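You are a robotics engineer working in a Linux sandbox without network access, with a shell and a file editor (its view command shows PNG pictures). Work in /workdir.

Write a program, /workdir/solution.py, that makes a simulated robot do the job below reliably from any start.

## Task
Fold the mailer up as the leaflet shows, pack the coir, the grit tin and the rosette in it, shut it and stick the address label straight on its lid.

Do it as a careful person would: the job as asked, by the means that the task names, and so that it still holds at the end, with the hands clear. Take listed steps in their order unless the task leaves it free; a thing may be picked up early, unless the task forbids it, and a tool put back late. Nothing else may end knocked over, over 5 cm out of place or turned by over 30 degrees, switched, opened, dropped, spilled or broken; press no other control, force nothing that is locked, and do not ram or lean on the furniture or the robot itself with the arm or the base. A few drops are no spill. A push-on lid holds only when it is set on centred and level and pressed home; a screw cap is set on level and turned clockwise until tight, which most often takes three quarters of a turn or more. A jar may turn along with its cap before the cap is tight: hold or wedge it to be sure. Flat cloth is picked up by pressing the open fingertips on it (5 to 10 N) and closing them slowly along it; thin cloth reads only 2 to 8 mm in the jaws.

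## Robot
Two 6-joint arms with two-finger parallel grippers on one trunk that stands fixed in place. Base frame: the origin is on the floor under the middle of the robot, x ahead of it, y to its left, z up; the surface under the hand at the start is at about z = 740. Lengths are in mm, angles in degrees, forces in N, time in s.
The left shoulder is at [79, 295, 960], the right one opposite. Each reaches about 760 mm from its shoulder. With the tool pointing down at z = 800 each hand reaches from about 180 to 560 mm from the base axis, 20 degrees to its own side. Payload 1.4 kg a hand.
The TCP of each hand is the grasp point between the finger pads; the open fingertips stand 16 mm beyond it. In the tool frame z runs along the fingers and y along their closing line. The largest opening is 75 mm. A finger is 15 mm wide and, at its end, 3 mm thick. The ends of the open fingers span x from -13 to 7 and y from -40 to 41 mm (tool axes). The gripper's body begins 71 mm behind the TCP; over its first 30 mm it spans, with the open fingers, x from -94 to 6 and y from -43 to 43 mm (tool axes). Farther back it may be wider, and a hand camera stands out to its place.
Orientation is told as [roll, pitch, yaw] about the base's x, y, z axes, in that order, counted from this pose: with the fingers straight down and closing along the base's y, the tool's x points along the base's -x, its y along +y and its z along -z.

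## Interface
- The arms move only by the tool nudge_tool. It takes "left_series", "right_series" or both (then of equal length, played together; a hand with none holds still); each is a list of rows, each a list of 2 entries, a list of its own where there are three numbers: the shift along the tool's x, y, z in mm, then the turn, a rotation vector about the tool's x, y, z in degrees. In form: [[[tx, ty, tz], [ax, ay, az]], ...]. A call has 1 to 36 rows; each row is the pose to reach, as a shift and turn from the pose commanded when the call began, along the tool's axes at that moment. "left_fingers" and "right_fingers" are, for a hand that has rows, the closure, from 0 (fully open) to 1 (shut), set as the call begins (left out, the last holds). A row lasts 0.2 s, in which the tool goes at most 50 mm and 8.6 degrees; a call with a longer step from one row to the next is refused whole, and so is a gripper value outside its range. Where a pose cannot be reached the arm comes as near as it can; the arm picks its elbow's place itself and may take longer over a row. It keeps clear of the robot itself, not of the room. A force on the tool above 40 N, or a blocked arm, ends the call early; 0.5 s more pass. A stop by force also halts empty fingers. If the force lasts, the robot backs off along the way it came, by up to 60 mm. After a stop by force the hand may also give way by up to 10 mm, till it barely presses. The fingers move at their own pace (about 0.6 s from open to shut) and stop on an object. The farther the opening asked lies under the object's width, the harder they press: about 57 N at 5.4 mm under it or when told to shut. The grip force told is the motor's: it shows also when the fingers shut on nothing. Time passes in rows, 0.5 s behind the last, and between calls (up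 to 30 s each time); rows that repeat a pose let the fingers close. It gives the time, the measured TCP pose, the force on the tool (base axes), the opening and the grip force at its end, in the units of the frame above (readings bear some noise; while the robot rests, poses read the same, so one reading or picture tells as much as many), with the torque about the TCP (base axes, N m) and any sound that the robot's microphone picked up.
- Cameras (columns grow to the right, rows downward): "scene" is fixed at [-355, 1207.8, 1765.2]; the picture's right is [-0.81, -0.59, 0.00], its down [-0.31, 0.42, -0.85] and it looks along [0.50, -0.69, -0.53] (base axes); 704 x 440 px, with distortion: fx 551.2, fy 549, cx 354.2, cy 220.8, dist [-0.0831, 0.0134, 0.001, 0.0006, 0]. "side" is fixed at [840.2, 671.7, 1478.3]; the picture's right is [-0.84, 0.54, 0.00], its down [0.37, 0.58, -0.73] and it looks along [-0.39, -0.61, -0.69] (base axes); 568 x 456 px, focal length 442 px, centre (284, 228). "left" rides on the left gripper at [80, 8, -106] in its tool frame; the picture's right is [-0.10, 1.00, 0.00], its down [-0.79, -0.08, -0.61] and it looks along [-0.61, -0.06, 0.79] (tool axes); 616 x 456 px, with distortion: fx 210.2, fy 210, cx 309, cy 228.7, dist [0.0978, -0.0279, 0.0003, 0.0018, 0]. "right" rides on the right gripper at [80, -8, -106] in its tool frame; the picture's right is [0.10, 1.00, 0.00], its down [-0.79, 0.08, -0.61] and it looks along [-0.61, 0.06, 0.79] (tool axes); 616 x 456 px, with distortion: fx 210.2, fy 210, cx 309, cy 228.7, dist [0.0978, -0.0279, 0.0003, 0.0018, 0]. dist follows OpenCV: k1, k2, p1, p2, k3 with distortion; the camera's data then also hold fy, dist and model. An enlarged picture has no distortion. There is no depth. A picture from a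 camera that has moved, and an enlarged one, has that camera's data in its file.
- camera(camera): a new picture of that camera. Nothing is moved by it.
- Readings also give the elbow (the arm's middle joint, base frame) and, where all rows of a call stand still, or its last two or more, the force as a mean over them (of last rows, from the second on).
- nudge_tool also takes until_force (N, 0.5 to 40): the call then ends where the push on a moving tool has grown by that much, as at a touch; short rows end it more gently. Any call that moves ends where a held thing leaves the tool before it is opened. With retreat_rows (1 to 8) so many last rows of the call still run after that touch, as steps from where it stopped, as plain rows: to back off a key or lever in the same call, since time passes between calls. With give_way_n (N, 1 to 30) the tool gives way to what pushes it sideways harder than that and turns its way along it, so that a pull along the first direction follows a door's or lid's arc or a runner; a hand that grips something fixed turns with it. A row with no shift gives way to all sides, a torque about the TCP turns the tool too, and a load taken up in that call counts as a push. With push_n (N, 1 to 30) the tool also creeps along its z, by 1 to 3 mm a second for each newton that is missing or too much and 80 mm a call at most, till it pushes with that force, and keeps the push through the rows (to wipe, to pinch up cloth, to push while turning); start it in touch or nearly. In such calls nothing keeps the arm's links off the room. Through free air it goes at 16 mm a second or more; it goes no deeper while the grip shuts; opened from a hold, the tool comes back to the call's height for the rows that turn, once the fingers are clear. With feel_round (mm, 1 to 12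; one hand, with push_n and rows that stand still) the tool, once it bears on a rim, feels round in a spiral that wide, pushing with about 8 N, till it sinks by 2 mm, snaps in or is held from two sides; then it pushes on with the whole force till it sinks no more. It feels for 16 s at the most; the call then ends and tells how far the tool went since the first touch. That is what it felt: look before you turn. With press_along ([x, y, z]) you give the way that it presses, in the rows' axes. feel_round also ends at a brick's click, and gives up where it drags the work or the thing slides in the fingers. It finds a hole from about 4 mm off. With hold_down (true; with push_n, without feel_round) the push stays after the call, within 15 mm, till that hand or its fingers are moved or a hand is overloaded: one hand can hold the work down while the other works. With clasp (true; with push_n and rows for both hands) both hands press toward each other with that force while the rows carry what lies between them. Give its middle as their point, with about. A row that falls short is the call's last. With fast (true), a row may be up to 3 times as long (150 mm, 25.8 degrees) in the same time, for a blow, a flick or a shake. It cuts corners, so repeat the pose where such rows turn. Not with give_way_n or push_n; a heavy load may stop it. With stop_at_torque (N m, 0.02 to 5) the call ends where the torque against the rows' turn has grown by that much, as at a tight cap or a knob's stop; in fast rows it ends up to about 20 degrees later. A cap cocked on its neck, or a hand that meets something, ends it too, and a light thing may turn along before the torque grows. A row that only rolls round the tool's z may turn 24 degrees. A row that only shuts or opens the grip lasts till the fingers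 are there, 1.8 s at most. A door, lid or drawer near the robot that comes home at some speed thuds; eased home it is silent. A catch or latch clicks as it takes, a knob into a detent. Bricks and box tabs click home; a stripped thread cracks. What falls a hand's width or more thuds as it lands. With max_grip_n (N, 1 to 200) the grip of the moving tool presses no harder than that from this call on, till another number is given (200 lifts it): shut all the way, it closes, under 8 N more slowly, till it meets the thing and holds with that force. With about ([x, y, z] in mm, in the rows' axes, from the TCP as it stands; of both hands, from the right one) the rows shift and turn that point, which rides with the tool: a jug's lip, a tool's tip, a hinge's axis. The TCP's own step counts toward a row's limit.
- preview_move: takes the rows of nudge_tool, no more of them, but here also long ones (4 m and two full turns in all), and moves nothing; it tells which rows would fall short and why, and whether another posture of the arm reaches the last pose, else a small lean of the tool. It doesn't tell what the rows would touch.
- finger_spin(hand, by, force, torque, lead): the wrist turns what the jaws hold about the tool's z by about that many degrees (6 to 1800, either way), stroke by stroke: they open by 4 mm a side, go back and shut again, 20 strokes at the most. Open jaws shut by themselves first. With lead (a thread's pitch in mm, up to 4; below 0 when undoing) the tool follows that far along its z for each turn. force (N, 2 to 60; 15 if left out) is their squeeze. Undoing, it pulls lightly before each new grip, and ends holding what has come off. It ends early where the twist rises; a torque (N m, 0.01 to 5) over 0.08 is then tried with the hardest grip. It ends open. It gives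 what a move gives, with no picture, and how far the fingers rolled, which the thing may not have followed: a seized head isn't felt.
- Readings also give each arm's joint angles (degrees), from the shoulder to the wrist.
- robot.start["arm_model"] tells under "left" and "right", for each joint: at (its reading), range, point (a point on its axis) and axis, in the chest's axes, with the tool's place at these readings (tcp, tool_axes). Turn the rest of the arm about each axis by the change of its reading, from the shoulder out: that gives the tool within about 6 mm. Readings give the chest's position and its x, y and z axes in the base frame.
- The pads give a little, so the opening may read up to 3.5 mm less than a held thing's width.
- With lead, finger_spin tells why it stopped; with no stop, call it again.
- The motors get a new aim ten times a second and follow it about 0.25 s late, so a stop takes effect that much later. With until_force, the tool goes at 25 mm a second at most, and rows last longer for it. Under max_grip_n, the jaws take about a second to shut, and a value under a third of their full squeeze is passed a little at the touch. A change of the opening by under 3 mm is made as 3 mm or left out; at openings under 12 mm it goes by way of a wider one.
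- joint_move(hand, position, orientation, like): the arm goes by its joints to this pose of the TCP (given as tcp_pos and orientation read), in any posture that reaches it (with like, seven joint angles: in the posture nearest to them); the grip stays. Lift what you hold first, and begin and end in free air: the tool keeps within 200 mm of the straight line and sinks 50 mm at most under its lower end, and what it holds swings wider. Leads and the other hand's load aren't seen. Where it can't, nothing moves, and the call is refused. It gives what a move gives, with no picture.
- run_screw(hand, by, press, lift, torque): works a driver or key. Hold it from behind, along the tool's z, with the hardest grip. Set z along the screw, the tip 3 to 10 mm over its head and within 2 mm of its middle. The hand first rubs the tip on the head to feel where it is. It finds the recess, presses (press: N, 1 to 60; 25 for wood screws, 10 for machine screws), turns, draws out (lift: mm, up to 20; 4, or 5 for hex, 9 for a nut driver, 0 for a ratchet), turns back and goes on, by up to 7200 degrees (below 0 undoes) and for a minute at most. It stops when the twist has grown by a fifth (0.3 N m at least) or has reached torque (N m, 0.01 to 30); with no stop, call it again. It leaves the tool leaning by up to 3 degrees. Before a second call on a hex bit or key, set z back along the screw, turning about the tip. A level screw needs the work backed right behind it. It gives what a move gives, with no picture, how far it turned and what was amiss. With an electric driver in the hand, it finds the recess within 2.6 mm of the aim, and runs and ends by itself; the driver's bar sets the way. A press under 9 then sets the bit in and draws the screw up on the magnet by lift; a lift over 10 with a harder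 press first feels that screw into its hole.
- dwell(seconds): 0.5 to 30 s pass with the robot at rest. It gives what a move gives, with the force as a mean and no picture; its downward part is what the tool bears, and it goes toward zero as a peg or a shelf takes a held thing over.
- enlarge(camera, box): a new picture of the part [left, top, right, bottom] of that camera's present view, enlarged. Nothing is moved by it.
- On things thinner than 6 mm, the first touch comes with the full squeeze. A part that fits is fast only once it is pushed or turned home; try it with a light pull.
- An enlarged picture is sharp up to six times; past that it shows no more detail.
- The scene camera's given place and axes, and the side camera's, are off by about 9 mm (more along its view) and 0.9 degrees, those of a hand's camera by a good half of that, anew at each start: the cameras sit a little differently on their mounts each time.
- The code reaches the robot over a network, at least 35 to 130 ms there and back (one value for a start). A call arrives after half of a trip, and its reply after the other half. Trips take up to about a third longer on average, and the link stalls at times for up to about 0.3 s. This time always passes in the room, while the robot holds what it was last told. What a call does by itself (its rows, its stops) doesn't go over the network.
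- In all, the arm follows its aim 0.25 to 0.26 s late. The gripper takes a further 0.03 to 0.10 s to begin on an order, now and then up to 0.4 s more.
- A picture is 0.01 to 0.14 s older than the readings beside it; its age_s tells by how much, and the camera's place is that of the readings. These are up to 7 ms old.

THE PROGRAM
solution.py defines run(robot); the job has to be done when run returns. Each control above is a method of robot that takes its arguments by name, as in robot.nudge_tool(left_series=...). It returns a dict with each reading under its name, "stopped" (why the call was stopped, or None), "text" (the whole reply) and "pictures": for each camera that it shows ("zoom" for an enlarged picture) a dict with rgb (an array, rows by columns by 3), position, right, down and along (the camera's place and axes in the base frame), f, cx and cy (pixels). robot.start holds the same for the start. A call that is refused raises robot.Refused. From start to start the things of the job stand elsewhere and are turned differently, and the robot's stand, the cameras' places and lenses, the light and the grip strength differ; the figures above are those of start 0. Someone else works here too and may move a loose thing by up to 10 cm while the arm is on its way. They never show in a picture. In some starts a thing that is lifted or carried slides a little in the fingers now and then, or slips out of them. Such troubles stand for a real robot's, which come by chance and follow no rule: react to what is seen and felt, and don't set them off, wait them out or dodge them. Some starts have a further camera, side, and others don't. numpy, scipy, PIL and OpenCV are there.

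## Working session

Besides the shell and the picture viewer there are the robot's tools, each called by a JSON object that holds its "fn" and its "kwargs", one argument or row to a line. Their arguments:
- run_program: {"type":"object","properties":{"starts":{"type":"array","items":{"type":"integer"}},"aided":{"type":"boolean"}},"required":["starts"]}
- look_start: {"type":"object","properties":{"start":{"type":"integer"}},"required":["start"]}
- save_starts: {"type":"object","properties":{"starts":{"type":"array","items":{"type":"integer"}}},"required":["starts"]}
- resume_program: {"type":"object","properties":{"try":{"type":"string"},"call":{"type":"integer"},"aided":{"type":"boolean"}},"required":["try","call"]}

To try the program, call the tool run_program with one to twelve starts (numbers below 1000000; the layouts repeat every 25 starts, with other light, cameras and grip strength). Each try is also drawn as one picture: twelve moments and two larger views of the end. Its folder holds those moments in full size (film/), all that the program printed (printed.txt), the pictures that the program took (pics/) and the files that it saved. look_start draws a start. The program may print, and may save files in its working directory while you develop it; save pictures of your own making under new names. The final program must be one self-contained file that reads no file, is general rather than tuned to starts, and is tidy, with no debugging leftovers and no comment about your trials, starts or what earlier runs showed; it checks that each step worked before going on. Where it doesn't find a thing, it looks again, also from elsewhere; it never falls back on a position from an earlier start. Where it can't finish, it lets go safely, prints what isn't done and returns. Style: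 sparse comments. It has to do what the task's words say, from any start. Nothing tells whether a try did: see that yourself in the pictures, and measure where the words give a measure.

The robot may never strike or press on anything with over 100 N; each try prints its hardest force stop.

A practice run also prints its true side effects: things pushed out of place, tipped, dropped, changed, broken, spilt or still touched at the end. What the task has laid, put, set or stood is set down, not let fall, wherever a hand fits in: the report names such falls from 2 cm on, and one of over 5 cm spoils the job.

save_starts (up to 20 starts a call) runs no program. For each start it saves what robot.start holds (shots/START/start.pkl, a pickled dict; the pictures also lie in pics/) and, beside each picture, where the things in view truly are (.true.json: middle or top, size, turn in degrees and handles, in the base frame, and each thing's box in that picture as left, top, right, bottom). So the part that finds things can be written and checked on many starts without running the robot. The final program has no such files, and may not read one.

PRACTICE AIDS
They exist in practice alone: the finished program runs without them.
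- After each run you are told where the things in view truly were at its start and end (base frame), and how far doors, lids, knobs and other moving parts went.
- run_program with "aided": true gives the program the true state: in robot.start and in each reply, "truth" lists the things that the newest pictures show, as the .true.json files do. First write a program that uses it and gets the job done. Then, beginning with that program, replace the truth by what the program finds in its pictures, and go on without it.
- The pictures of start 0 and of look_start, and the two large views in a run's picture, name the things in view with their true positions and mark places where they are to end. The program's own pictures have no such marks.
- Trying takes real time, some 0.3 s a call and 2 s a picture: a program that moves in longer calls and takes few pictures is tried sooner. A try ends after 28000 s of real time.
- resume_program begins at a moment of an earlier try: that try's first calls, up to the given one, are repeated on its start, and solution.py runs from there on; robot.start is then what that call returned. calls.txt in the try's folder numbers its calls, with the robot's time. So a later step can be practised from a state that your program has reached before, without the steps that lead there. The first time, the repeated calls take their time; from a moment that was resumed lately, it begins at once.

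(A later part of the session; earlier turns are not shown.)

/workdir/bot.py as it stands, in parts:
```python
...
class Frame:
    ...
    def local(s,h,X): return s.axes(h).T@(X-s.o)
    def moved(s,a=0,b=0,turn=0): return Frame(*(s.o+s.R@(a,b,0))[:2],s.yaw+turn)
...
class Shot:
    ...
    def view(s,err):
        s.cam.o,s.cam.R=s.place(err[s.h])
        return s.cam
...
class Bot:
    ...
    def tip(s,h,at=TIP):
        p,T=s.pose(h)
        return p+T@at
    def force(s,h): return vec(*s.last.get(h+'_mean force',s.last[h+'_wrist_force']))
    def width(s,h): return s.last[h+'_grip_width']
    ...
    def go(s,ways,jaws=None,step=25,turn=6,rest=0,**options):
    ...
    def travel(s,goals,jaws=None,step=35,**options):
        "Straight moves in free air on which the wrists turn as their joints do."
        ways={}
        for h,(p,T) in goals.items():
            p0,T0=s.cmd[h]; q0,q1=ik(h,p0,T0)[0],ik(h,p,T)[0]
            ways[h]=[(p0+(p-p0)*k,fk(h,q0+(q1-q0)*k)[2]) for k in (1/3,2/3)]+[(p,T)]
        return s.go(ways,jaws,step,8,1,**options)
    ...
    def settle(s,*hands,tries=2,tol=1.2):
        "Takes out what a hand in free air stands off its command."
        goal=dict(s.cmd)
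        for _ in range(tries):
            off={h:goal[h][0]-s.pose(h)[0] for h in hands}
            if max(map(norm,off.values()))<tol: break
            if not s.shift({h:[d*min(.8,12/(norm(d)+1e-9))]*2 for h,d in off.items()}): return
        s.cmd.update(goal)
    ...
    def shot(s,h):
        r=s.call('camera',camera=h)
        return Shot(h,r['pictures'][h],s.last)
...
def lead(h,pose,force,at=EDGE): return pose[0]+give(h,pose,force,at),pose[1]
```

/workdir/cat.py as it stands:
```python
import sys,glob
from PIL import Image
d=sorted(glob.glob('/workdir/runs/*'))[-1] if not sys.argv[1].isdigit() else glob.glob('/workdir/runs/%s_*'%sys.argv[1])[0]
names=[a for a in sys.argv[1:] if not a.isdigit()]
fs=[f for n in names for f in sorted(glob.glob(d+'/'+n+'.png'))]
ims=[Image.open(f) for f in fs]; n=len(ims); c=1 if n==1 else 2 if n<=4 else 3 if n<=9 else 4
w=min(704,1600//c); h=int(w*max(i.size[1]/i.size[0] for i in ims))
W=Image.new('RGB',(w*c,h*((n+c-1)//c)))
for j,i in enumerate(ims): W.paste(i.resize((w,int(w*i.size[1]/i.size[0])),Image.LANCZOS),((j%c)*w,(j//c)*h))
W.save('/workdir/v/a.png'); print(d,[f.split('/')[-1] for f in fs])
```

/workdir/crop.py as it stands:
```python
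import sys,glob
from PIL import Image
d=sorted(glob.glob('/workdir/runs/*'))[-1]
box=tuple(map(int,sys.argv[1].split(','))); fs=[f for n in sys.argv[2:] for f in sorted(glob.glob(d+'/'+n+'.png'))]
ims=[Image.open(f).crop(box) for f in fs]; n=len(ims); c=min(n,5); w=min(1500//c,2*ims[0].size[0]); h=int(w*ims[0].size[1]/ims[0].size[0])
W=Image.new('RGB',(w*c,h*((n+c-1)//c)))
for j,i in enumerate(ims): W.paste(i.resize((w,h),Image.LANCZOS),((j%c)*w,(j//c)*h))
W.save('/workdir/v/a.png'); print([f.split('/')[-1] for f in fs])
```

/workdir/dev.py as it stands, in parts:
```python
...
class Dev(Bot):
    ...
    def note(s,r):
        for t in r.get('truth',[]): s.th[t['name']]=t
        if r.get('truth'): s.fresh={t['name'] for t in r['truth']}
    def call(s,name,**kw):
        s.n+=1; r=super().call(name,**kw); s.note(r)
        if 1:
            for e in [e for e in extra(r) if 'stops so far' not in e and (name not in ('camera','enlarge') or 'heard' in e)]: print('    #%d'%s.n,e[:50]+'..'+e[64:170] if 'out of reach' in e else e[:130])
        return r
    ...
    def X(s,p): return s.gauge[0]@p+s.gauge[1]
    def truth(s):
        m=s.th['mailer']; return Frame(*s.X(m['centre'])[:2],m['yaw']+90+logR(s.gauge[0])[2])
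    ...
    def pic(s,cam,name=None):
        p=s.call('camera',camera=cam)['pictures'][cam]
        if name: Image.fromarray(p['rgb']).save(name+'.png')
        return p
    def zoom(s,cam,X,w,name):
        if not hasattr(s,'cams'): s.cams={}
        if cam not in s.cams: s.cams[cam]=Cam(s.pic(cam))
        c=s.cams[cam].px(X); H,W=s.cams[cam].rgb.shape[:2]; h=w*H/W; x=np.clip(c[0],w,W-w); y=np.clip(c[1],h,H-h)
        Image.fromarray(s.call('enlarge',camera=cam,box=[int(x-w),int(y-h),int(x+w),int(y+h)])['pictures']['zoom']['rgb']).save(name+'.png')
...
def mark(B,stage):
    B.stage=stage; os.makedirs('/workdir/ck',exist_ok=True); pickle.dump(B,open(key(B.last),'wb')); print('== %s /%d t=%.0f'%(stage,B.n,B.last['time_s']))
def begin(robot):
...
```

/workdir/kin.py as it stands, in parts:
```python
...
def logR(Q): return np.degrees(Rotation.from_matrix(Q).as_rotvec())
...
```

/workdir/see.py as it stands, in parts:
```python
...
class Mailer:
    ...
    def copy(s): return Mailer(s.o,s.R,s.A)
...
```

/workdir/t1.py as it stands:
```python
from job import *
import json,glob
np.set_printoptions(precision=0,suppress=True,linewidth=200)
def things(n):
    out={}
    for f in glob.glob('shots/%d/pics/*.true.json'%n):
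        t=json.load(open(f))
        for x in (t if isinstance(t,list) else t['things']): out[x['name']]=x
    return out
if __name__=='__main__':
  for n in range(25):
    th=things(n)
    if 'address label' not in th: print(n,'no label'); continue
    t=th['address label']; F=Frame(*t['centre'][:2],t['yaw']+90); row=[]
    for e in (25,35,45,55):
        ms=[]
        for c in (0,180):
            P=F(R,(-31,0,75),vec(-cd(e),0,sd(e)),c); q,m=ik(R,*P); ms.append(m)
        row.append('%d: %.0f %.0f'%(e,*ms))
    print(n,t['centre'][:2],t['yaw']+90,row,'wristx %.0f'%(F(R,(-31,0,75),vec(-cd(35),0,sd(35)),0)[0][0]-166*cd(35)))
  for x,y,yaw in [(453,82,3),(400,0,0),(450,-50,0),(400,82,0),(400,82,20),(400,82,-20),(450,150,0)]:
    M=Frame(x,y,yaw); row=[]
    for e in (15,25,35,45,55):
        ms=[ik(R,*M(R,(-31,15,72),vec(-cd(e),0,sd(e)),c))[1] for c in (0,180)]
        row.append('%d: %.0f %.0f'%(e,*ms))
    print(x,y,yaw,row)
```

```bash
cd /workdir && ./lg
```

```text
blank [413.  77. 740.] (np.float64(123.59186501064437), np.int64(295))
left 0 139/305 right 0 114/291 left 1 140/319 right 1 107/270 left 2 135/315 right 2 118/289 left 3 97/194 right 3 122/319 left 4 130/276 right 4 128/332 left 5 129/286 right 5 88/185 {'left': np.int64(6), 'right': np.int64(6)} [1.2 0.8 0.8 1.2 0.7 1.2 1.8 1.4
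gauge [-9.9  2.8] 1.3
{'left': array([-0.5,  0.1,  0.2,  3.4, -0.9, -0.3,  1.8,  1.1, -1.8,  0.2, -0.5,  0.2, -4.1,  1.6,  4.8,  0.4,  0.3,  0.3]), 'right': array([ 0.6, -0.2,  0.4,  0.7,  0.1, -3.3, -1.8, -1.2, -0. , -0.1, -0.2,  0.2,  0.8,  2.3, -0.2, -0.5,  0.1, -0.1])} 38.33939
== label /28 t=37
28 37.0 s camera
```

```bash
cd /workdir && cat > t2.py <<'E'
from t1 import *
for n in range(25):
    t=things(n)['address label']; F=Frame(*t['centre'][:2],t['yaw']+90); row=[]
    for e in (5,15,25,35):
        best=[]
        for y in (0,20,-20,40,-40):
            G=F.moved(-31,0,y); best.append(max(min(ik(R,*G(R,(-k*cd(e),0,75+k*sd(e)),vec(-cd(e),0,sd(e)),c))[1] for k in (0,30)) for c in (0,180)))
        row.append('%d:'%e+','.join('%.0f'%b for b in best))
    print(n,t['centre'][:2],t['yaw']+90,' '.join(row))
E
python3 t2.py
cat > solution.py <<'E'
import sys; sys.path.insert(0,'/workdir')
from dev import *
from job import *
def run(robot):
    B=begin(robot); M=B.truth()
    t=B.th['address label']; c=B.X(t['centre']); F=Frame(c[0],c[1],t['yaw']+90+logR(B.gauge[0])[2]); B.F=F
    def s(tag,z=None):
        t=B.th['address label']; f=B.th['label feeder']; print(tag,F.local(R,B.tip(R)).round(),'F',B.force(R).round(),'w%.1f'%B.width(R),'label',F.local(R,B.X(t['centre'])).round(),t['yaw'],t['tilt'],t['foot_top_z'],'address label' in B.fresh,f['centre'],f['tilt'])
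        if z: B.pic(R,z)
    P=lambda a,z,e=15,back=0: F(R,(a-back*cd(e),0,z+back*sd(e)),vec(-cd(e),0,sd(e)),180)
    B.travel({R:P(-60,130,40)},{R:40}); B.travel({R:P(-30,79,15,35)}); B.settle(R); s('near')
    cam=B.shot(R).view(B.err); im=cam.rgb.copy()
    for u in cam.px(np.array([F.o+F.R@(a,b,75) for a in (-46,46) for b in (-50,50)])): cv2.circle(im,tuple(u.round().astype(int)),1,(255,0,0))
    Image.fromarray(im).save('a0.png')
    B.go({R:P(-30,79)},step=10,rest=1); B.settle(R); s('in','a1')
    B.go({R:P(-30,79)},{R:16},rest=2); s('16')
    B.go({R:P(-30,79)},{R:0},rest=5); s('shut','a2')
    mark(B,'pinched')
    for i,f in enumerate((2,4,6,8,10,12,14,17,20,24)):
        B.go({R:P(-30,79,15,f)},step=4,turn=4,rest=2); s(f,'b%d'%i)
    mark(B,'peeled')
E

```

```text
0 [496.0, -267.0] -18.0 5:-21,-41,7,-30,3 15:8,-18,19,-4,13 25:26,13,28,20,23 35:32,19,38,26,33
1 [383.0, -396.0] 31.0 5:4,1,-26,-18,-64 15:13,11,11,-6,-38 25:23,25,18,-3,-1 35:33,34,22,9,4
2 [353.0, -352.0] -6.0 5:-160,-48,-69,3,-16 15:-87,-9,-40,13,13 25:-57,4,-6,23,15 35:-9,8,-1,27,18
3 [417.0, -331.0] 20.0 5:-31,4,-67,5,-58 15:1,13,-43,15,-30 25:15,24,-1,24,2 35:20,34,4,33,7
4 [394.0, -254.0] 29.0 5:-43,3,-82,3,-57 15:-10,14,-66,14,-25 25:7,24,-20,23,1 35:12,32,-3,33,7
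5 [375.0, -444.0] -29.0 5:-76,-58,-38,-20,4 15:-57,-28,-6,18,14 25:-12,1,10,22,24 35:-1,6,15,25,34
6 [437.0, -374.0] -22.0 5:-51,-56,-19,-25,3 15:-24,-31,13,6,13 25:6,4,23,20,23 35:11,9,28,25,34
7 [455.0, -295.0] -18.0 5:-36,-60,-4,-36,3 15:-5,-38,19,-7,13 25:15,-0,28,14,23 35:20,8,38,19,33
8 [476.0, -360.0] -5.0 5:-49,-26,-34,4,-7 15:-25,4,-7,18,24 25:9,22,16,27,32 35:14,27,22,37,40
9 [387.0, -243.0] 14.0 5:-83,-41,-62,3,-20 15:-67,-8,-30,13,16 25:-20,8,-1,23,20 35:-3,12,4,32,23
10 [379.0, -363.0] 8.0 5:-50,-2,-90,4,-55 15:-17,14,-80,14,-23 25:3,24,-39,23,1 35:8,28,-6,33,6
11 [365.0, -290.0] 11.0 5:-81,-34,-81,3,-35 15:-59,10,-61,13,9 25:-14,11,-15,23,10 35:-4,14,-4,33,14
12 [439.0, -302.0] 23.0 5:-31,5,-61,-4,-48 15:0,15,-38,14,-20 25:16,25,1,23,7 35:21,35,7,33,13
13 [503.0, -289.0] 11.0 5:-35,-12,-35,8,-13 15:-10,17,-11,16,16 25:17,33,17,25,32 35:23,38,23,35,38
14 [467.0, -310.0] 10.0 5:-43,-15,-49,4,-22 15:-17,16,-24,14,8 25:11,28,8,24,23 35:16,33,14,34,28
15 [375.0, -320.0] -10.0 5:-84,-72,-40,-27,4 15:-68,-44,-1,13,13 25:-19,-6,9,15,23 35:-5,-0,13,18,32
16 [423.0, -392.0] 21.0 5:-10,3,-43,-9,-66 15:19,13,-13,-3,-44 25:28,23,10,14,-4 35:34,33,15,24,5
17 [401.0, -362.0] -29.0 5:-47,-81,-7,-49,5 15:-15,-66,15,-17,13 25:6,-21,25,5,23 35:11,-2,31,10,33
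18 [375.0, -330.0] 26.0 5:-22,4,-66,1,-85 15:16,13,-36,6,-71 25:17,23,-3,21,-24 35:21,33,2,31,-5
19 [445.0, -405.0] -36.0 5:-31,-57,-0,-38,3 15:-1,-33,18,-10,13 25:17,3,27,13,23 35:23,10,37,19,33
20 [507.0, -331.0] -28.0 5:-16,-36,11,-29,0 15:12,-13,19,-4,13 25:30,16,28,21,23 35:36,22,37,27,33
21 [378.0, -398.0] -3.0 5:-61,-20,-82,3,-41 15:-30,16,-66,13,-8 25:-1,20,-20,23,8 35:5,23,-3,33,12
22 [390.0, -333.0] -22.0 5:-56,-86,-14,-47,4 15:-24,-73,15,-14,13 25:1,-29,22,5,23 35:6,-5,26,10,33
23 [451.0, -321.0] -10.0 5:-55,-48,-25,-17,6 15:-30,-21,6,15,15 25:5,8,20,25,25 35:10,13,25,30,35
24 [450.0, -422.0] 6.0 5:-25,6,-50,-2,-39 15:5,17,-26,13,-12 25:22,26,8,23,13 35:27,36,13,33,19
```

{"fn": "resume_program", "kwargs": {
  "try": "125_start13",
  "call": 28,
  "aided": true
}}

```text
start 13: the program ran to its end; ended at 59 s after 28 calls; force stops 0; side effects: none; picture: runs/126_start13/film.png
truly, at the start (base frame, mm): mailer middle [409.0, 68.0, 741.0], turned -92.0 degrees; coir middle [368.0, 440.0, 760.0], turned 103.0 degrees; mailer inside top [413.0, 68.0, 743.0], turned -92.0 degrees; grit tin middle [451.0, 459.0, 760.0], turned 103.0 degrees; rosette middle [533.0, 477.0, 766.0], turned 103.0 degrees; address label middle [503.0, -289.0, 815.0], turned -79.0 degrees; label feeder middle [539.0, -282.0, 777.0], turned -79.0 degrees; mailer right inner wall middle [403.0, -145.0, 741.0], turned to 0.0 degrees (shut 90.0, open 0.0); goods board middle [451.0, 459.0, 744.0], turned 103.0 degrees; mailer right wall top middle [404.0, -107.0, 741.0], turned to 0.0 degrees (shut 90.0, open 0.0); mailer right front ear middle [308.0, -58.0, 741.0], turned to -0.0 degrees (shut 90.0, open 0.0); mailer right outer wall middle [405.0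, -70.0, 741.0], turned to 0.0 degrees (shut 90.0, open 0.0); mailer right back ear middle [502.0, -63.0, 741.0], turned to 0.0 degrees (shut 90.0, open 0.0); mailer left inner wall middle [415.0, 281.0, 741.0], turned to 0.0 degrees (shut 90.0, open 0.0)
truly, at the end (base frame, mm): mailer middle [409.0, 68.0, 741.0], turned -92.0 degrees; coir middle [368.0, 440.0, 760.0], turned 103.0 degrees; mailer inside top [413.0, 68.0, 743.0], turned -92.0 degrees; grit tin middle [451.0, 459.0, 760.0], turned 103.0 degrees; rosette middle [533.0, 477.0, 766.0], turned 103.0 degrees; address label middle [503.0, -289.0, 815.0], turned -79.0 degrees; label feeder middle [539.0, -282.0, 777.0], turned -79.0 degrees; mailer right inner wall middle [403.0, -145.0, 741.0], turned to 0.0 degrees (shut 90.0, open 0.0); mailer left front ear middle [315.0, 200.0, 741.0], turned to -0.0 degrees (shut 90.0, open 0.0); mailer left inner wall middle [415.0, 281.0, 741.0], turned to 0.0 degrees (shut 90.0, open 0.0); mailer left wall top middle [414.0, 244.0, 741.0], turned to 0.0 degrees (shut 90.0, open 0.0); mailer right wall top middle [404.0, -107.0, 741.0], turned to 0.0 degrees (shut 90.0, open 0.0); mailer left outer wall middle [413.0, 206.0, 741.0], turned to 0.0 degrees (shut 90.0, open 0.0); mailer right outer wall middle [405.0, -70.0, 741.0], turned to 0.0 degrees (shut 90.0, open 0.0); mailer right back ear middle [502.0, -63.0, 741.0], turned to 0.0 degrees (shut 90.0, open 0.0); goods board middle [451.0, 459.0, 744.0], turned 103.0 degrees
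truly, parts that move: mailer right inner wall turns from 90 (shut) to 0 (open) degrees: 0 at the start, 0 to 0 on the way, 0 at the end; mailer right wall top turns from 90 (shut) to 0 (open) degrees: 0 at the start, 0 to 0 on the way, 0 at the end; mailer right front ear turns from 90 (shut) to 0 (open) degrees: -0 at the start, -0 to -0 on the way, -0 at the end; mailer right outer wall turns from 90 (shut) to 0 (open) degrees: 0 at the start, 0 to 0 on the way, 0 at the end; mailer right back ear turns from 90 (shut) to 0 (open) degrees: 0 at the start, 0 to 0 on the way, 0 at the end; mailer left inner wall turns from 90 (shut) to 0 (open) degrees: 0 at the start, 0 to 0 on the way, 0 at the end; mailer left front ear turns from 90 (shut) to 0 (open) degrees: -0 at the start, -0 to -0 on the way, -0 at the end; mailer left wall top turns from 90 (shut) to 0 (open) degrees: 0 at the start, 0 to 0 on the way, 0 at the end
```

```bash
cd /workdir && ./lg; python3 crop.py 150,50,470,300 'a*' b0 b9
```

```text
    #30 right hand out of reach, approached as far as the .. (row 6: joint 4 at its end (1 is at the shoulder); short by 8.0 mm and 4.0 degrees)
near [-65.  -3.  86.] F [2. 1. 5.] w40.2 label [ 0.  0. 75.] -79.0 0 [814.0, 816.0] True [539.0, -282.0, 777.0] 0
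    #32 right hand out of reach, approached as far as the .. (row 2: joint 4 at its end (1 is at the shoulder); short by 8.0 mm and 2.0 degrees)
in [-55.   1.  90.] F [-0.  0.  4.] w40.2 label [ 0.  0. 75.] -79.0 0 [814.0, 816.0] True [539.0, -282.0, 777.0] 0
    #34 right hand out of reach, approached as far as the .. (row 1: joint 4 at its end (1 is at the shoulder); short by 7.0 mm and 1.0 degrees)
16 [-49.  -0.  88.] F [-2. -2.  4.] w16.0 label [ 0.  0. 75.] -79.0 0 [814.0, 816.0] True [539.0, -282.0, 777.0] 0
    #35 right hand out of reach, approached as far as the .. (row 1: joint 4 at its end (1 is at the shoulder); short by 17.0 mm and 3.0 degrees)
shut [-44.  -0.  90.] F [-1. -1.  5.] w0.0 label [ 0.  0. 75.] -79.0 0 [814.0, 816.0] True [539.0, -282.0, 777.0] 0
== pinched /36 t=46
    #37 right hand out of reach, approached as far as the .. (row 3: joint 4 at its end (1 is at the shoulder); short by 5.0 mm and 1.0 degrees)
2 [-37.   3.  87.] F [-1.  0.  4.] w0.0 label [ 0.  0. 75.] -79.0 0 [814.0, 816.0] True [539.0, -282.0, 777.0] 0
    #39 right hand out of reach, approached as far as the .. (row 2: joint 4 at its end (1 is at the shoulder); short by 5.0 mm and 1.0 degrees)
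4 [-36.   1.  86.] F [-1. -0.  4.] w0.0 label [ 0.  0. 75.] -79.0 0 [814.0, 816.0] True [539.0, -282.0, 777.0] 0
    #41 right hand out of reach, approached as far as the .. (row 1: joint 4 at its end (1 is at the shoulder); short by 3.0 mm and 1.0 degrees)
6 [-35.   2.  87.] F [-2. -1.  2.] w0.0 label [ 0.  0. 75.] -79.0 0 [814.0, 816.0] True [539.0, -282.0, 777.0] 0
    #43 right hand out of reach, approached as far as the .. (row 1: joint 4 at its end (1 is at the shoulder); short by 4.0 mm and 1.0 degrees)
8 [-34.   2.  87.] F [-2.  1.  5.] w0.0 label [ 0.  0. 75.] -79.0 0 [814.0, 816.0] True [539.0, -282.0, 777.0] 0
    #45 right hand out of reach, approached as far as the .. (row 2: joint 4 at its end (1 is at the shoulder); short by 6.0 mm and 1.0 degrees)
10 [-35.   4.  86.] F [1. 0. 4.] w0.0 label [ 0.  0. 75.] -79.0 0 [814.0, 816.0] True [539.0, -282.0, 777.0] 0
    #47 right hand out of reach, approached as far as the .. (row 2: joint 4 at its end (1 is at the shoulder); short by 5.0 mm and 1.0 degrees)
12 [-35.   3.  86.] F [ 1. -0.  4.] w0.0 label [ 0.  0. 75.] -79.0 0 [814.0, 816.0] True [539.0, -282.0, 777.0] 0
    #49 right hand out of reach, approached as far as the .. (row 2: joint 4 at its end (1 is at the shoulder); short by 6.0 mm and 1.0 degrees)
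14 [-37.   2.  85.] F [1. 0. 1.] w0.0 label [ 0.  0. 75.] -79.0 0 [814.0, 816.0] True [539.0, -282.0, 777.0] 0
    #51 right hand out of reach, approached as far as the .. (row 2: joint 4 at its end (1 is at the shoulder); short by 6.0 mm and 1.0 degrees)
17 [-40.   4.  84.] F [-0.  1. -4.] w0.0 label [ 0.  0. 75.] -79.0 0 [814.0, 816.0] True [539.0, -282.0, 777.0] 0
    #53 right hand out of reach, approached as far as the .. (row 2: joint 4 at its end (1 is at the shoulder); short by 6.0 mm and 2.0 degrees)
20 [-41.   4.  87.] F [ 1. -0. -6.] w0.0 label [ 0.  0. 75.] -79.0 0 [814.0, 816.0] True [539.0, -282.0, 777.0] 0
    #55 right hand out of reach, approached as far as the .. (row 2: joint 4 at its end (1 is at the shoulder); short by 5.0 mm and 1.0 degrees)
24 [-43.   3.  89.] F [ 2.  1. -4.] w0.0 label [ 0.  0. 75.] -79.0 0 [814.0, 816.0] True [539.0, -282.0, 777.0] 0
== peeled /56 t=59
56 58.7 s camera
['a0.png', 'a1.png', 'a2.png', 'b0.png', 'b9.png']
```

View /workdir/v/a.png

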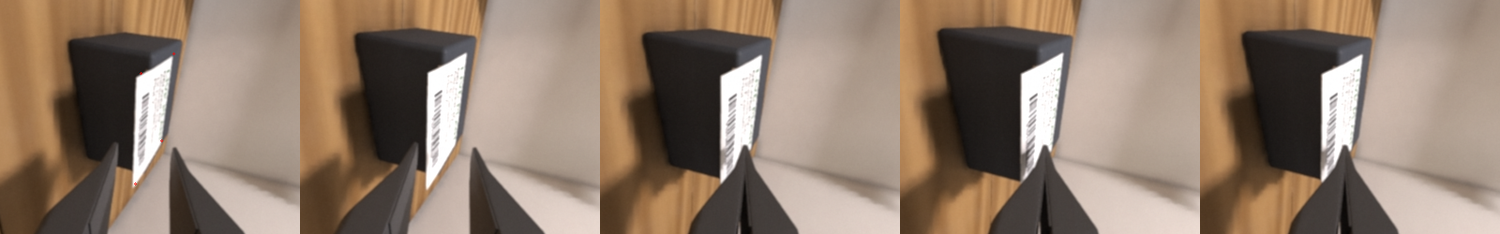

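```bash
cd /workdir && sed -i 's/e=15,back/e=27,back/; s/P(-30,79,15,35)/P(-30,82,27,35)/; s/P(-30,79,15,f)/P(-30,82,27,f)/; s/P(-30,79)/P(-30,82)/g' solution.py && sed -i 's/^        B.go({R:P(-30,82,27,f)}.*/        B.go({R:lead(R,P(-30,82),F.R@(-f,0,0),TIP)},step=4,turn=4,rest=2); s(f,"b%d"%i)/' solution.py && tail -12 solution.py
```

```text
    P=lambda a,z,e=27,back=0: F(R,(a-back*cd(e),0,z+back*sd(e)),vec(-cd(e),0,sd(e)),180)
    B.travel({R:P(-60,130,40)},{R:40}); B.travel({R:P(-30,82,27,35)}); B.settle(R); s('near')
    cam=B.shot(R).view(B.err); im=cam.rgb.copy()
    for u in cam.px(np.array([F.o+F.R@(a,b,75) for a in (-46,46) for b in (-50,50)])): cv2.circle(im,tuple(u.round().astype(int)),1,(255,0,0))
    Image.fromarray(im).save('a0.png')
    B.go({R:P(-30,82)},step=10,rest=1); B.settle(R); s('in','a1')
    B.go({R:P(-30,82)},{R:16},rest=2); s('16')
    B.go({R:P(-30,82)},{R:0},rest=5); s('shut','a2')
    mark(B,'pinched')
    for i,f in enumerate((2,4,6,8,10,12,14,17,20,24)):
        B.go({R:lead(R,P(-30,82),F.R@(-f,0,0),TIP)},step=4,turn=4,rest=2); s(f,"b%d"%i)
    mark(B,'peeled')
```

{"fn": "resume_program", "kwargs": {
  "try": "125_start13",
  "call": 28,
  "aided": true
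}}

```text
start 13: the program ran to its end; ended at 66 s after 32 calls; force stops 0; side effects: parcel label is still touched; picture: runs/127_start13/film.png
truly, at the start (base frame, mm): mailer middle [409.0, 68.0, 741.0], turned -92.0 degrees; coir middle [368.0, 440.0, 760.0], turned 103.0 degrees; mailer inside top [413.0, 68.0, 743.0], turned -92.0 degrees; grit tin middle [451.0, 459.0, 760.0], turned 103.0 degrees; rosette middle [533.0, 477.0, 766.0], turned 103.0 degrees; address label middle [503.0, -289.0, 815.0], turned -79.0 degrees; label feeder middle [539.0, -282.0, 777.0], turned -79.0 degrees; mailer right inner wall middle [403.0, -145.0, 741.0], turned to 0.0 degrees (shut 90.0, open 0.0); goods board middle [451.0, 459.0, 744.0], turned 103.0 degrees; mailer right wall top middle [404.0, -107.0, 741.0], turned to 0.0 degrees (shut 90.0, open 0.0); mailer right front ear middle [308.0, -58.0, 741.0], turned to -0.0 degrees (shut 90.0, open 0.0); mailer right outer wall middle [405.0, -70.0, 741.0], turned to 0.0 degrees (shut 90.0, open 0.0); mailer right back ear middle [502.0, -63.0, 741.0], turned to 0.0 degrees (shut 90.0, open 0.0); mailer left inner wall middle [415.0, 281.0, 741.0], turned to 0.0 degrees (shut 90.0, open 0.0)
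truly, at the end (base frame, mm): mailer middle [409.0, 68.0, 741.0], turned -92.0 degrees; coir middle [368.0, 440.0, 760.0], turned 103.0 degrees; mailer inside top [413.0, 68.0, 743.0], turned -92.0 degrees; grit tin middle [451.0, 459.0, 760.0], turned 103.0 degrees; rosette middle [533.0, 477.0, 766.0], turned 103.0 degrees; address label middle [502.0, -289.0, 821.0], turned -79.0 degrees; label feeder middle [538.0, -282.0, 777.0], turned -79.0 degrees; mailer right inner wall middle [403.0, -145.0, 741.0], turned to 0.0 degrees (shut 90.0, open 0.0); mailer left front ear middle [315.0, 200.0, 741.0], turned to -0.0 degrees (shut 90.0, open 0.0); mailer left inner wall middle [415.0, 281.0, 741.0], turned to 0.0 degrees (shut 90.0, open 0.0); mailer right wall top middle [404.0, -107.0, 741.0], turned to 0.0 degrees (shut 90.0, open 0.0); mailer left wall top middle [414.0, 244.0, 741.0], turned to 0.0 degrees (shut 90.0, open 0.0); mailer left outer wall middle [413.0, 206.0, 741.0], turned to 0.0 degrees (shut 90.0, open 0.0); mailer right outer wall middle [405.0, -70.0, 741.0], turned to 0.0 degrees (shut 90.0, open 0.0); mailer right back ear middle [502.0, -63.0, 741.0], turned to 0.0 degrees (shut 90.0, open 0.0); goods board middle [451.0, 459.0, 744.0], turned 103.0 degrees
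truly, parts that move: mailer right inner wall turns from 90 (shut) to 0 (open) degrees: 0 at the start, 0 to 0 on the way, 0 at the end; mailer right wall top turns from 90 (shut) to 0 (open) degrees: 0 at the start, 0 to 0 on the way, 0 at the end; mailer right front ear turns from 90 (shut) to 0 (open) degrees: -0 at the start, -0 to -0 on the way, -0 at the end; mailer right outer wall turns from 90 (shut) to 0 (open) degrees: 0 at the start, 0 to 0 on the way, 0 at the end; mailer right back ear turns from 90 (shut) to 0 (open) degrees: 0 at the start, 0 to 0 on the way, 0 at the end; mailer left inner wall turns from 90 (shut) to 0 (open) degrees: 0 at the start, 0 to 0 on the way, 0 at the end; mailer left front ear turns from 90 (shut) to 0 (open) degrees: -0 at the start, -0 to -0 on the way, -0 at the end; mailer left wall top turns from 90 (shut) to 0 (open) degrees: 0 at the start, 0 to 0 on the way, 0 at the end
```

```bash
cd /workdir && ./lg; python3 crop.py 150,50,470,300 'a*' b0 b9
```

```text
near [-61.   0.  99.] F [-2.  1.  4.] w40.2 label [ 0.  0. 75.] -79.0 0 [814.0, 816.0] True [539.0, -282.0, 777.0] 0
in [-29.  -0.  82.] F [ 0. -2.  4.] w40.2 label [ 0.  0. 75.] -79.0 0 [814.0, 816.0] True [539.0, -282.0, 777.0] 0
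16 [-30.  -0.  81.] F [ 0. -1.  4.] w16.0 label [ 0.  0. 79.] -79.0 0 [814.0, 823.0] True [539.0, -282.0, 777.0] 0
shut [-30.  -0.  81.] F [-1. -0.  1.] w0.4 label [ 0.  0. 82.] -79.0 0 [814.0, 830.0] True [539.0, -282.0, 777.0] 0
== pinched /40 t=51
2 [-31.  -0.  80.] F [ 0. -1.  5.] w0.4 label [ 0.  0. 82.] -79.0 0 [814.0, 829.0] True [539.0, -282.0, 777.0] 0
4 [-30.  -1.  79.] F [ 0. -3.  6.] w0.4 label [ 0.  0. 82.] -79.0 0 [814.0, 829.0] True [539.0, -282.0, 777.0] 0
6 [-31.  -1.  79.] F [ 4. -2.  4.] w0.4 label [ 0.  0. 82.] -79.0 0 [814.0, 829.0] True [539.0, -282.0, 777.0] 0
8 [-31.  -1.  79.] F [ 8. -1.  2.] w0.4 label [ 0.  0. 82.] -79.0 0 [814.0, 829.0] True [539.0, -282.0, 777.0] 0
10 [-31.  -1.  79.] F [ 8. -2.  3.] w0.4 label [ 0.  0. 81.] -79.0 0 [814.0, 829.0] True [539.0, -282.0, 777.0] 0
12 [-32.  -2.  78.] F [ 7. -3.  3.] w0.4 label [ 0.  0. 81.] -79.0 0 [814.0, 828.0] True [539.0, -282.0, 777.0] 0
14 [-33.  -2.  78.] F [ 7. -3.  4.] w0.4 label [-1. -0. 81.] -79.0 0 [814.0, 828.0] True [539.0, -282.0, 777.0] 0
17 [-33.  -2.  77.] F [ 7. -4.  4.] w0.4 label [-1. -0. 81.] -79.0 0 [814.0, 828.0] True [539.0, -282.0, 777.0] 0
20 [-34.  -2.  76.] F [10. -3.  4.] w0.4 label [-1. -0. 81.] -79.0 0 [814.0, 828.0] True [539.0, -282.0, 777.0] 0
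24 [-35.  -2.  76.] F [14. -1.  3.] w0.4 label [-1. -0. 81.] -79.0 0 [814.0, 827.0] True [538.0, -282.0, 777.0] 0
== peeled /60 t=66
60 66.0 s camera
['a0.png', 'a1.png', 'a2.png', 'b0.png', 'b9.png']
```

```bash
cd /workdir && cat > solution.py <<'E'
import sys; sys.path.insert(0,'/workdir')
from dev import *
from job import *
def run(robot):
    B=begin(robot); F=B.F
    def s(tag,z=None):
        t=B.th['address label']; f=B.th['label feeder']; print(tag,F.local(R,B.tip(R)).round(),'F',B.force(R).round(),'w%.1f'%B.width(R),'label',F.local(R,B.X(t['centre'])).round(),t['yaw'],t['tilt'],t['foot_top_z'],'address label' in B.fresh,f['centre'],f['tilt'])
        if z: B.pic(R,z)
    P=lambda a,z,e=27,back=0: F(R,(a-back*cd(e),0,z+back*sd(e)),vec(-cd(e),0,sd(e)),180)
    for i,f in enumerate((4,8,12,16,20,25,30,35,40,50,60,70)):
        B.go({R:P(-30,82+f)},step=4,turn=4,rest=2); s(f,"b%x"%i)
        if B.th['label feeder']['tilt']>3: break
    B.call('dwell',seconds=10); s('wait')
    mark(B,'peeled')
E

```

```text
(no output)
```

{"fn": "resume_program", "kwargs": {
  "try": "127_start13",
  "call": 40,
  "aided": true
}}

```text
start 13: the program ran to its end; ended at 78 s after 21 calls; force stops 0; side effects: parcel label is still touched; picture: runs/128_start13/film.png
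truly, at the start (base frame, mm): mailer middle [409.0, 68.0, 741.0], turned -92.0 degrees; coir middle [368.0, 440.0, 760.0], turned 103.0 degrees; mailer inside top [413.0, 68.0, 743.0], turned -92.0 degrees; grit tin middle [451.0, 459.0, 760.0], turned 103.0 degrees; rosette middle [533.0, 477.0, 766.0], turned 103.0 degrees; address label middle [503.0, -289.0, 815.0], turned -79.0 degrees; label feeder middle [539.0, -282.0, 777.0], turned -79.0 degrees; mailer right inner wall middle [403.0, -145.0, 741.0], turned to 0.0 degrees (shut 90.0, open 0.0); goods board middle [451.0, 459.0, 744.0], turned 103.0 degrees; mailer right wall top middle [404.0, -107.0, 741.0], turned to 0.0 degrees (shut 90.0, open 0.0); mailer right front ear middle [308.0, -58.0, 741.0], turned to -0.0 degrees (shut 90.0, open 0.0); mailer right outer wall middle [405.0, -70.0, 741.0], turned to 0.0 degrees (shut 90.0, open 0.0); mailer right back ear middle [502.0, -63.0, 741.0], turned to 0.0 degrees (shut 90.0, open 0.0); mailer left inner wall middle [415.0, 281.0, 741.0], turned to 0.0 degrees (shut 90.0, open 0.0)
truly, at the end (base frame, mm): mailer middle [409.0, 68.0, 741.0], turned -92.0 degrees; coir middle [368.0, 440.0, 760.0], turned 103.0 degrees; mailer inside top [413.0, 68.0, 743.0], turned -92.0 degrees; grit tin middle [451.0, 459.0, 760.0], turned 103.0 degrees; rosette middle [533.0, 477.0, 766.0], turned 103.0 degrees; address label middle [483.0, -293.0, 831.0], turned -80.0 degrees; label feeder middle [516.0, -287.0, 782.0], turned -80.0 degrees; mailer right inner wall middle [403.0, -145.0, 741.0], turned to 0.0 degrees (shut 90.0, open 0.0); mailer left front ear middle [315.0, 200.0, 741.0], turned to -0.0 degrees (shut 90.0, open 0.0); mailer left inner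 wall middle [415.0, 281.0, 741.0], turned to 0.0 degrees (shut 90.0, open 0.0); mailer left wall top middle [414.0, 244.0, 741.0], turned to 0.0 degrees (shut 90.0, open 0.0); mailer right wall top middle [404.0, -107.0, 741.0], turned to 0.0 degrees (shut 90.0, open 0.0); mailer left outer wall middle [413.0, 206.0, 741.0], turned to 0.0 degrees (shut 90.0, open 0.0); mailer right outer wall middle [405.0, -70.0, 741.0], turned to 0.0 degrees (shut 90.0, open 0.0); mailer right back ear middle [502.0, -63.0, 741.0], turned to 0.0 degrees (shut 90.0, open 0.0); goods board middle [451.0, 459.0, 744.0], turned 103.0 degrees
truly, parts that move: mailer right inner wall turns from 90 (shut) to 0 (open) degrees: 0 at the start, 0 to 0 on the way, 0 at the end; mailer right wall top turns from 90 (shut) to 0 (open) degrees: 0 at the start, 0 to 0 on the way, 0 at the end; mailer right front ear turns from 90 (shut) to 0 (open) degrees: -0 at the start, -0 to -0 on the way, -0 at the end; mailer right outer wall turns from 90 (shut) to 0 (open) degrees: 0 at the start, 0 to 0 on the way, 0 at the end; mailer right back ear turns from 90 (shut) to 0 (open) degrees: 0 at the start, 0 to 0 on the way, 0 at the end; mailer left inner wall turns from 90 (shut) to 0 (open) degrees: 0 at the start, 0 to 0 on the way, 0 at the end; mailer left front ear turns from 90 (shut) to 0 (open) degrees: -0 at the start, -0 to -0 on the way, -0 at the end; mailer left wall top turns from 90 (shut) to 0 (open) degrees: 0 at the start, 0 to 0 on the way, 0 at the end
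```

```bash
cd /workdir && ./lg; python3 crop.py 150,50,470,300 'b*'
```

```text
4 [-30.   0.  81.] F [ 5. -1. -6.] w0.4 label [ 0.  0. 82.] -79.0 0 [814.0, 830.0] True [539.0, -282.0, 777.0] 0
8 [-31.   1.  82.] F [ 10.   1. -10.] w0.4 label [-1. -0. 82.] -79.0 0 [814.0, 830.0] True [538.0, -282.0, 777.0] 0
12 [-32.   1.  82.] F [ 10.   2. -11.] w0.4 label [-2. -0. 82.] -79.0 0 [814.0, 831.0] True [537.0, -282.0, 777.0] 0
16 [-33.   1.  83.] F [ 11.   3. -13.] w0.4 label [-4.  0. 83.] -79.0 0 [814.0, 831.0] True [536.0, -283.0, 777.0] 0
20 [-36.   1.  83.] F [  8.   3. -12.] w0.4 label [-6. -0. 83.] -79.0 0 [814.0, 832.0] True [533.0, -283.0, 777.0] 0
25 [-38.   1.  84.] F [  8.   1. -14.] w0.4 label [-9.  0. 83.] -79.0 0 [814.0, 832.0] True [530.0, -284.0, 777.0] 0
30 [-41.   1.  84.] F [  8.   1. -15.] w0.4 label [-12.  -0.  83.] -80.0 0 [814.0, 833.0] True [527.0, -285.0, 777.0] 0
35 [-44.   0.  85.] F [  5.   1. -20.] w0.4 label [-15.  -1.  84.] -80.0 0 [814.0, 833.0] True [524.0, -285.0, 777.0] 0
40 [-47.   1.  86.] F [  7.   2. -21.] w0.4 label [-18.  -0.  84.] -80.0 0 [814.0, 834.0] True [521.0, -286.0, 777.0] 0
50 [-48.   1.  93.] F [  5.   2. -22.] w0.4 label [-20.   0.  90.] -80.0 4 [819.0, 842.0] True [517.0, -287.0, 782.0] 4
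wait [-48.   1.  93.] F [  5.   1. -19.] w0.4 label [-20.   0.  91.] -80.0 4 [819.0, 842.0] True [516.0, -287.0, 782.0] 4
== peeled /61 t=78
61 78.3 s dwell
['b0.png', 'b1.png', 'b2.png', 'b3.png', 'b4.png', 'b5.png', 'b6.png', 'b7.png', 'b8.png', 'b9.png']
```

```bash
cd /workdir && cat > solution.py <<'E'
import sys; sys.path.insert(0,'/workdir')
from dev import *
from job import *
def run(robot):
    B=begin(robot); F=B.F
    def s(tag,z=None):
        t=B.th['address label']; f=B.th['label feeder']; print(tag,F.local(R,B.tip(R)).round(),'F',B.force(R).round(),np.array(B.last['right_moment'])*100,'w%.1f'%B.width(R),'label',F.local(R,B.X(t['centre'])).round(),t['yaw'],t['tilt'],t['foot_top_z'],'address label' in B.fresh,f['centre'],f['tilt'])
        if z: B.pic(R,z)
    P=lambda a,z,e=27,b=0: F(R,(a,b,z),vec(-cd(e),0,sd(e)),180)
    home=P(-30,82)
    for f in (10,20,30,45):
        B.go({R:lead(R,home,-UP*f*.4,TIP)},step=4,turn=4,rest=2); s('down%d'%f)
    B.pic(R,'b0')
    B.go({R:home},step=5,rest=1); s('home')
    for g in (1,-1):
        for a in (5,10,20,30):
            Q=rv(F.R[:,0]*a*g); c=home[0]+home[1]@TIP
            B.go({R:(c+Q@(home[0]-c),Q@home[1])},turn=3,rest=2); s('roll%d'%(a*g))
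        B.zoom('scene',c,40,'a%d'%(g+1)); B.pic(R,'b%d'%(g+2))
        B.go({R:home},step=5,rest=1); s('home')
    for f in (4,8,12):
        B.go({R:lead(R,home,F.R[:,1]*f,TIP)},step=4,turn=4,rest=2); s('side%d'%f)
    mark(B,'peeled')
E

```

```text
(no output)
```

{"fn": "resume_program", "kwargs": {
  "try": "127_start13",
  "call": 40,
  "aided": true
}}

```text
start 13: the program ran to its end; ended at 83 s after 24 calls; force stops 0; side effects: parcel label is still touched; picture: runs/129_start13/film.png
truly, at the start (base frame, mm): mailer middle [409.0, 68.0, 741.0], turned -92.0 degrees; coir middle [368.0, 440.0, 760.0], turned 103.0 degrees; mailer inside top [413.0, 68.0, 743.0], turned -92.0 degrees; grit tin middle [451.0, 459.0, 760.0], turned 103.0 degrees; rosette middle [533.0, 477.0, 766.0], turned 103.0 degrees; address label middle [503.0, -289.0, 815.0], turned -79.0 degrees; label feeder middle [539.0, -282.0, 777.0], turned -79.0 degrees; mailer right inner wall middle [403.0, -145.0, 741.0], turned to 0.0 degrees (shut 90.0, open 0.0); goods board middle [451.0, 459.0, 744.0], turned 103.0 degrees; mailer right wall top middle [404.0, -107.0, 741.0], turned to 0.0 degrees (shut 90.0, open 0.0); mailer right front ear middle [308.0, -58.0, 741.0], turned to -0.0 degrees (shut 90.0, open 0.0); mailer right outer wall middle [405.0, -70.0, 741.0], turned to 0.0 degrees (shut 90.0, open 0.0); mailer right back ear middle [502.0, -63.0, 741.0], turned to 0.0 degrees (shut 90.0, open 0.0); mailer left inner wall middle [415.0, 281.0, 741.0], turned to 0.0 degrees (shut 90.0, open 0.0)
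truly, at the end (base frame, mm): mailer middle [409.0, 68.0, 741.0], turned -92.0 degrees; coir middle [368.0, 440.0, 760.0], turned 103.0 degrees; mailer inside top [413.0, 68.0, 743.0], turned -92.0 degrees; grit tin middle [451.0, 459.0, 760.0], turned 103.0 degrees; rosette middle [533.0, 477.0, 766.0], turned 103.0 degrees; address label middle [498.0, -281.0, 822.0], turned -85.0 degrees; label feeder middle [535.0, -278.0, 777.0], turned -85.0 degrees; mailer right inner wall middle [403.0, -145.0, 741.0], turned to 0.0 degrees (shut 90.0, open 0.0); mailer right wall top middle [404.0, -107.0, 741.0], turned to 0.0 degrees (shut 90.0, open 0.0); mailer left front ear middle [315.0, 200.0, 741.0], turned to -0.0 degrees (shut 90.0, open 0.0); mailer left inner wall middle [415.0, 281.0, 741.0], turned to 0.0 degrees (shut 90.0, open 0.0); mailer left wall top middle [414.0, 244.0, 741.0], turned to 0.0 degrees (shut 90.0, open 0.0); mailer left outer wall middle [413.0, 206.0, 741.0], turned to 0.0 degrees (shut 90.0, open 0.0); mailer right outer wall middle [405.0, -70.0, 741.0], turned to 0.0 degrees (shut 90.0, open 0.0); mailer right back ear middle [502.0, -63.0, 741.0], turned to 0.0 degrees (shut 90.0, open 0.0); goods board middle [451.0, 459.0, 744.0], turned 103.0 degrees
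truly, parts that move: mailer right inner wall turns from 90 (shut) to 0 (open) degrees: 0 at the start, 0 to 0 on the way, 0 at the end; mailer right wall top turns from 90 (shut) to 0 (open) degrees: 0 at the start, 0 to 0 on the way, 0 at the end; mailer right front ear turns from 90 (shut) to 0 (open) degrees: -0 at the start, -0 to -0 on the way, -0 at the end; mailer right outer wall turns from 90 (shut) to 0 (open) degrees: 0 at the start, 0 to 0 on the way, 0 at the end; mailer right back ear turns from 90 (shut) to 0 (open) degrees: 0 at the start, 0 to 0 on the way, 0 at the end; mailer left inner wall turns from 90 (shut) to 0 (open) degrees: 0 at the start, 0 to 0 on the way, 0 at the end; mailer left front ear turns from 90 (shut) to 0 (open) degrees: -0 at the start, -0 to -0 on the way, -0 at the end; mailer left wall top turns from 90 (shut) to 0 (open) degrees: 0 at the start, 0 to 0 on the way, 0 at the end
```

```bash
cd /workdir && ./lg; python3 cat.py 'a?' 'b?'
```

```text
down10 [-31.   0.  79.] F [-5.  0.  8.] [-31.  -1. -47.] w0.4 label [ 0.  0. 81.] -79.0 0 [814.0, 829.0] True [539.0, -282.0, 777.0] 0
down20 [-31.   1.  78.] F [-2.  0.  9.] [-11.  -4. -17.] w0.4 label [ 0.  0. 81.] -79.0 0 [814.0, 828.0] True [539.0, -282.0, 777.0] 0
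down30 [-31.   2.  77.] F [-4.  1. 11.] [-13. -10. -48.] w0.4 label [ 0.  0. 80.] -79.0 0 [814.0, 827.0] True [539.0, -282.0, 777.0] 0
down45 [-33.   2.  74.] F [ 2.  5. 11.] [  4. -19. -36.] w0.4 label [ 0.  0. 80.] -79.0 0 [814.0, 825.0] True [539.0, -282.0, 777.0] 0
home [-30.  -1.  80.] F [-7. -1. -0.] [-22.  -8.   6.] w0.4 label [ 0.  0. 82.] -79.0 0 [814.0, 830.0] True [539.0, -282.0, 777.0] 0
roll5 [-30.  -0.  80.] F [-11.   1.   8.] [-86. -10. -18.] w0.4 label [ 0.  0. 82.] -79.0 0 [814.0, 829.0] True [539.0, -282.0, 777.0] 0
roll10 [-30.  -1.  80.] F [-12.   1.   8.] [-132.  -19.   -5.] w0.4 label [ 0.  0. 81.] -79.0 0 [814.0, 829.0] True [539.0, -282.0, 777.0] 0
roll20 [-30.  -1.  80.] F [-11.   1.   7.] [-143.  -16.   14.] w3.1 label [-0.  1. 82.] -79.0 0 [815.0, 829.0] True [539.0, -282.0, 778.0] 0
roll30 [-29.  -0.  83.] F [-11.  -1.   7.] [-160.  -29.   -3.] w5.9 label [ 0.  3. 83.] -79.0 2 [815.0, 830.0] True [540.0, -284.0, 780.0] 2
home [-28.  -2.  81.] F [ 7. -2. -2.] [26. -2. 52.] w0.4 label [ 1. -2. 82.] -81.0 0 [814.0, 830.0] True [541.0, -281.0, 777.0] 0
roll-5 [-28.  -2.  81.] F [ 9. -0. -3.] [81. 10. 21.] w0.4 label [ 1. -2. 82.] -82.0 0 [814.0, 830.0] True [540.0, -282.0, 777.0] 0
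roll-10 [-28.  -4.  81.] F [ 8. -1. -2.] [120.  15.   0.] w0.4 label [ 1. -3. 83.] -82.0 0 [814.0, 831.0] True [540.0, -282.0, 778.0] 0
roll-20 [-27. -10.  84.] F [-2. -2. -1.] [143.  22. -11.] w1.6 label [ 2. -9. 87.] -82.0 5 [815.0, 839.0] True [540.0, -279.0, 782.0] 5
roll-30 [-27. -11.  84.] F [-3. -2.  5.] [154.  30. -12.] w4.3 label [  1. -12.  89.] -82.0 7 [815.0, 843.0] True [540.0, -277.0, 784.0] 7
home [-29.   2.  80.] F [-7.  1.  6.] [-30.   0. -47.] w0.4 label [ 1.  1. 82.] -79.0 0 [814.0, 830.0] True [540.0, -283.0, 777.0] 0
side4 [-29.  -4.  80.] F [ 4. -6. -2.] [17.  9. 52.] w0.4 label [-1. -1. 82.] -80.0 0 [814.0, 830.0] True [539.0, -282.0, 777.0] 0
side8 [-31.  -9.  80.] F [ 4. -8. -5.] [16.  9. 25.] w0.4 label [-2. -4. 82.] -82.0 0 [814.0, 830.0] True [537.0, -280.0, 777.0] 0
side12 [-32. -15.  80.] F [  1. -10.  -4.] [19. 10.  3.] w0.4 label [-3. -9. 82.] -85.0 0 [814.0, 830.0] True [535.0, -278.0, 777.0] 0
== peeled /64 t=84
64 83.5 s nudge_tool
/workdir/runs/129_start13 ['a0.png', 'a2.png', 'b0.png', 'b1.png', 'b3.png']
```

```bash
cd /workdir && tail -8 runs/122_start15/calls.txt; cat > solution.py <<'E'
import sys; sys.path.insert(0,'/workdir')
from dev import *
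from job import *
def run(robot):
    sys.stdout=open('log.txt','w',buffering=1)
    B=pickle.load(open(glob.glob('/workdir/ck/724.*')[0],'rb')); B.robot=robot; B.last=robot.start; B.note(robot.start)
    c=B.X((375,-320,815)); F=Frame(c[0],c[1],-10)
    def s(tag,z=None):
        t=B.th['address label']; f=B.th['label feeder']; print(tag,F.local(R,B.tip(R)).round(),'F',B.force(R).round(),'w%.1f'%B.width(R),'label',F.local(R,B.X(t['centre'])).round(),t['yaw'],t['tilt'],t['foot_top_z'],'address label' in B.fresh,f['centre'],f['tilt'],f['foot_top_z'])
        if z: B.pic(R,z)
    P=lambda a,z,e=50,back=0: F(R,(a-back*cd(e),0,z+back*sd(e)),vec(-cd(e),0,sd(e)),0)
    B.cmd[R]=P(-5,190); s('start')
    for i in range(1,15):
        B.go({R:P(-5+2.5*i,190,50-20*i/14)},step=15,rest=2); s(i,'b%x'%i)
E
ls ck | tail -20 | tr '\n' ' '
```

```text
404 732.9 s nudge_tool
405 733.0 s enlarge
406 735.5 s nudge_tool
407 735.6 s enlarge
408 736.0 s camera
409 737.7 s nudge_tool
410 737.9 s enlarge
411 738.2 s camera
456.6_386.4_182.6.pkl 46.3_314.6_295.2.pkl 470.6_365.6_121.5.pkl 472.7_387.0_183.6.pkl 51.2_314.5_295.2.pkl 572.1_391.6_141.4.pkl 58.6_314.5_295.3.pkl 625.1_420.9_275.6.pkl 640.4_374.2_171.8.pkl 649.9_403.4_162.5.pkl 66.0_314.3_295.4.pkl 699.0_371.3_87.5.pkl 713.0_330.8_337.8.pkl 724.4_329.9_337.7.pkl 731.3_330.2_337.3.pkl 737.7_329.9_337.7.pkl 746.9_330.3_337.7.pkl 750.3_330.2_337.5.pkl 78.3_314.3_295.5.pkl 83.5_314.2_295.4.pkl 
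```

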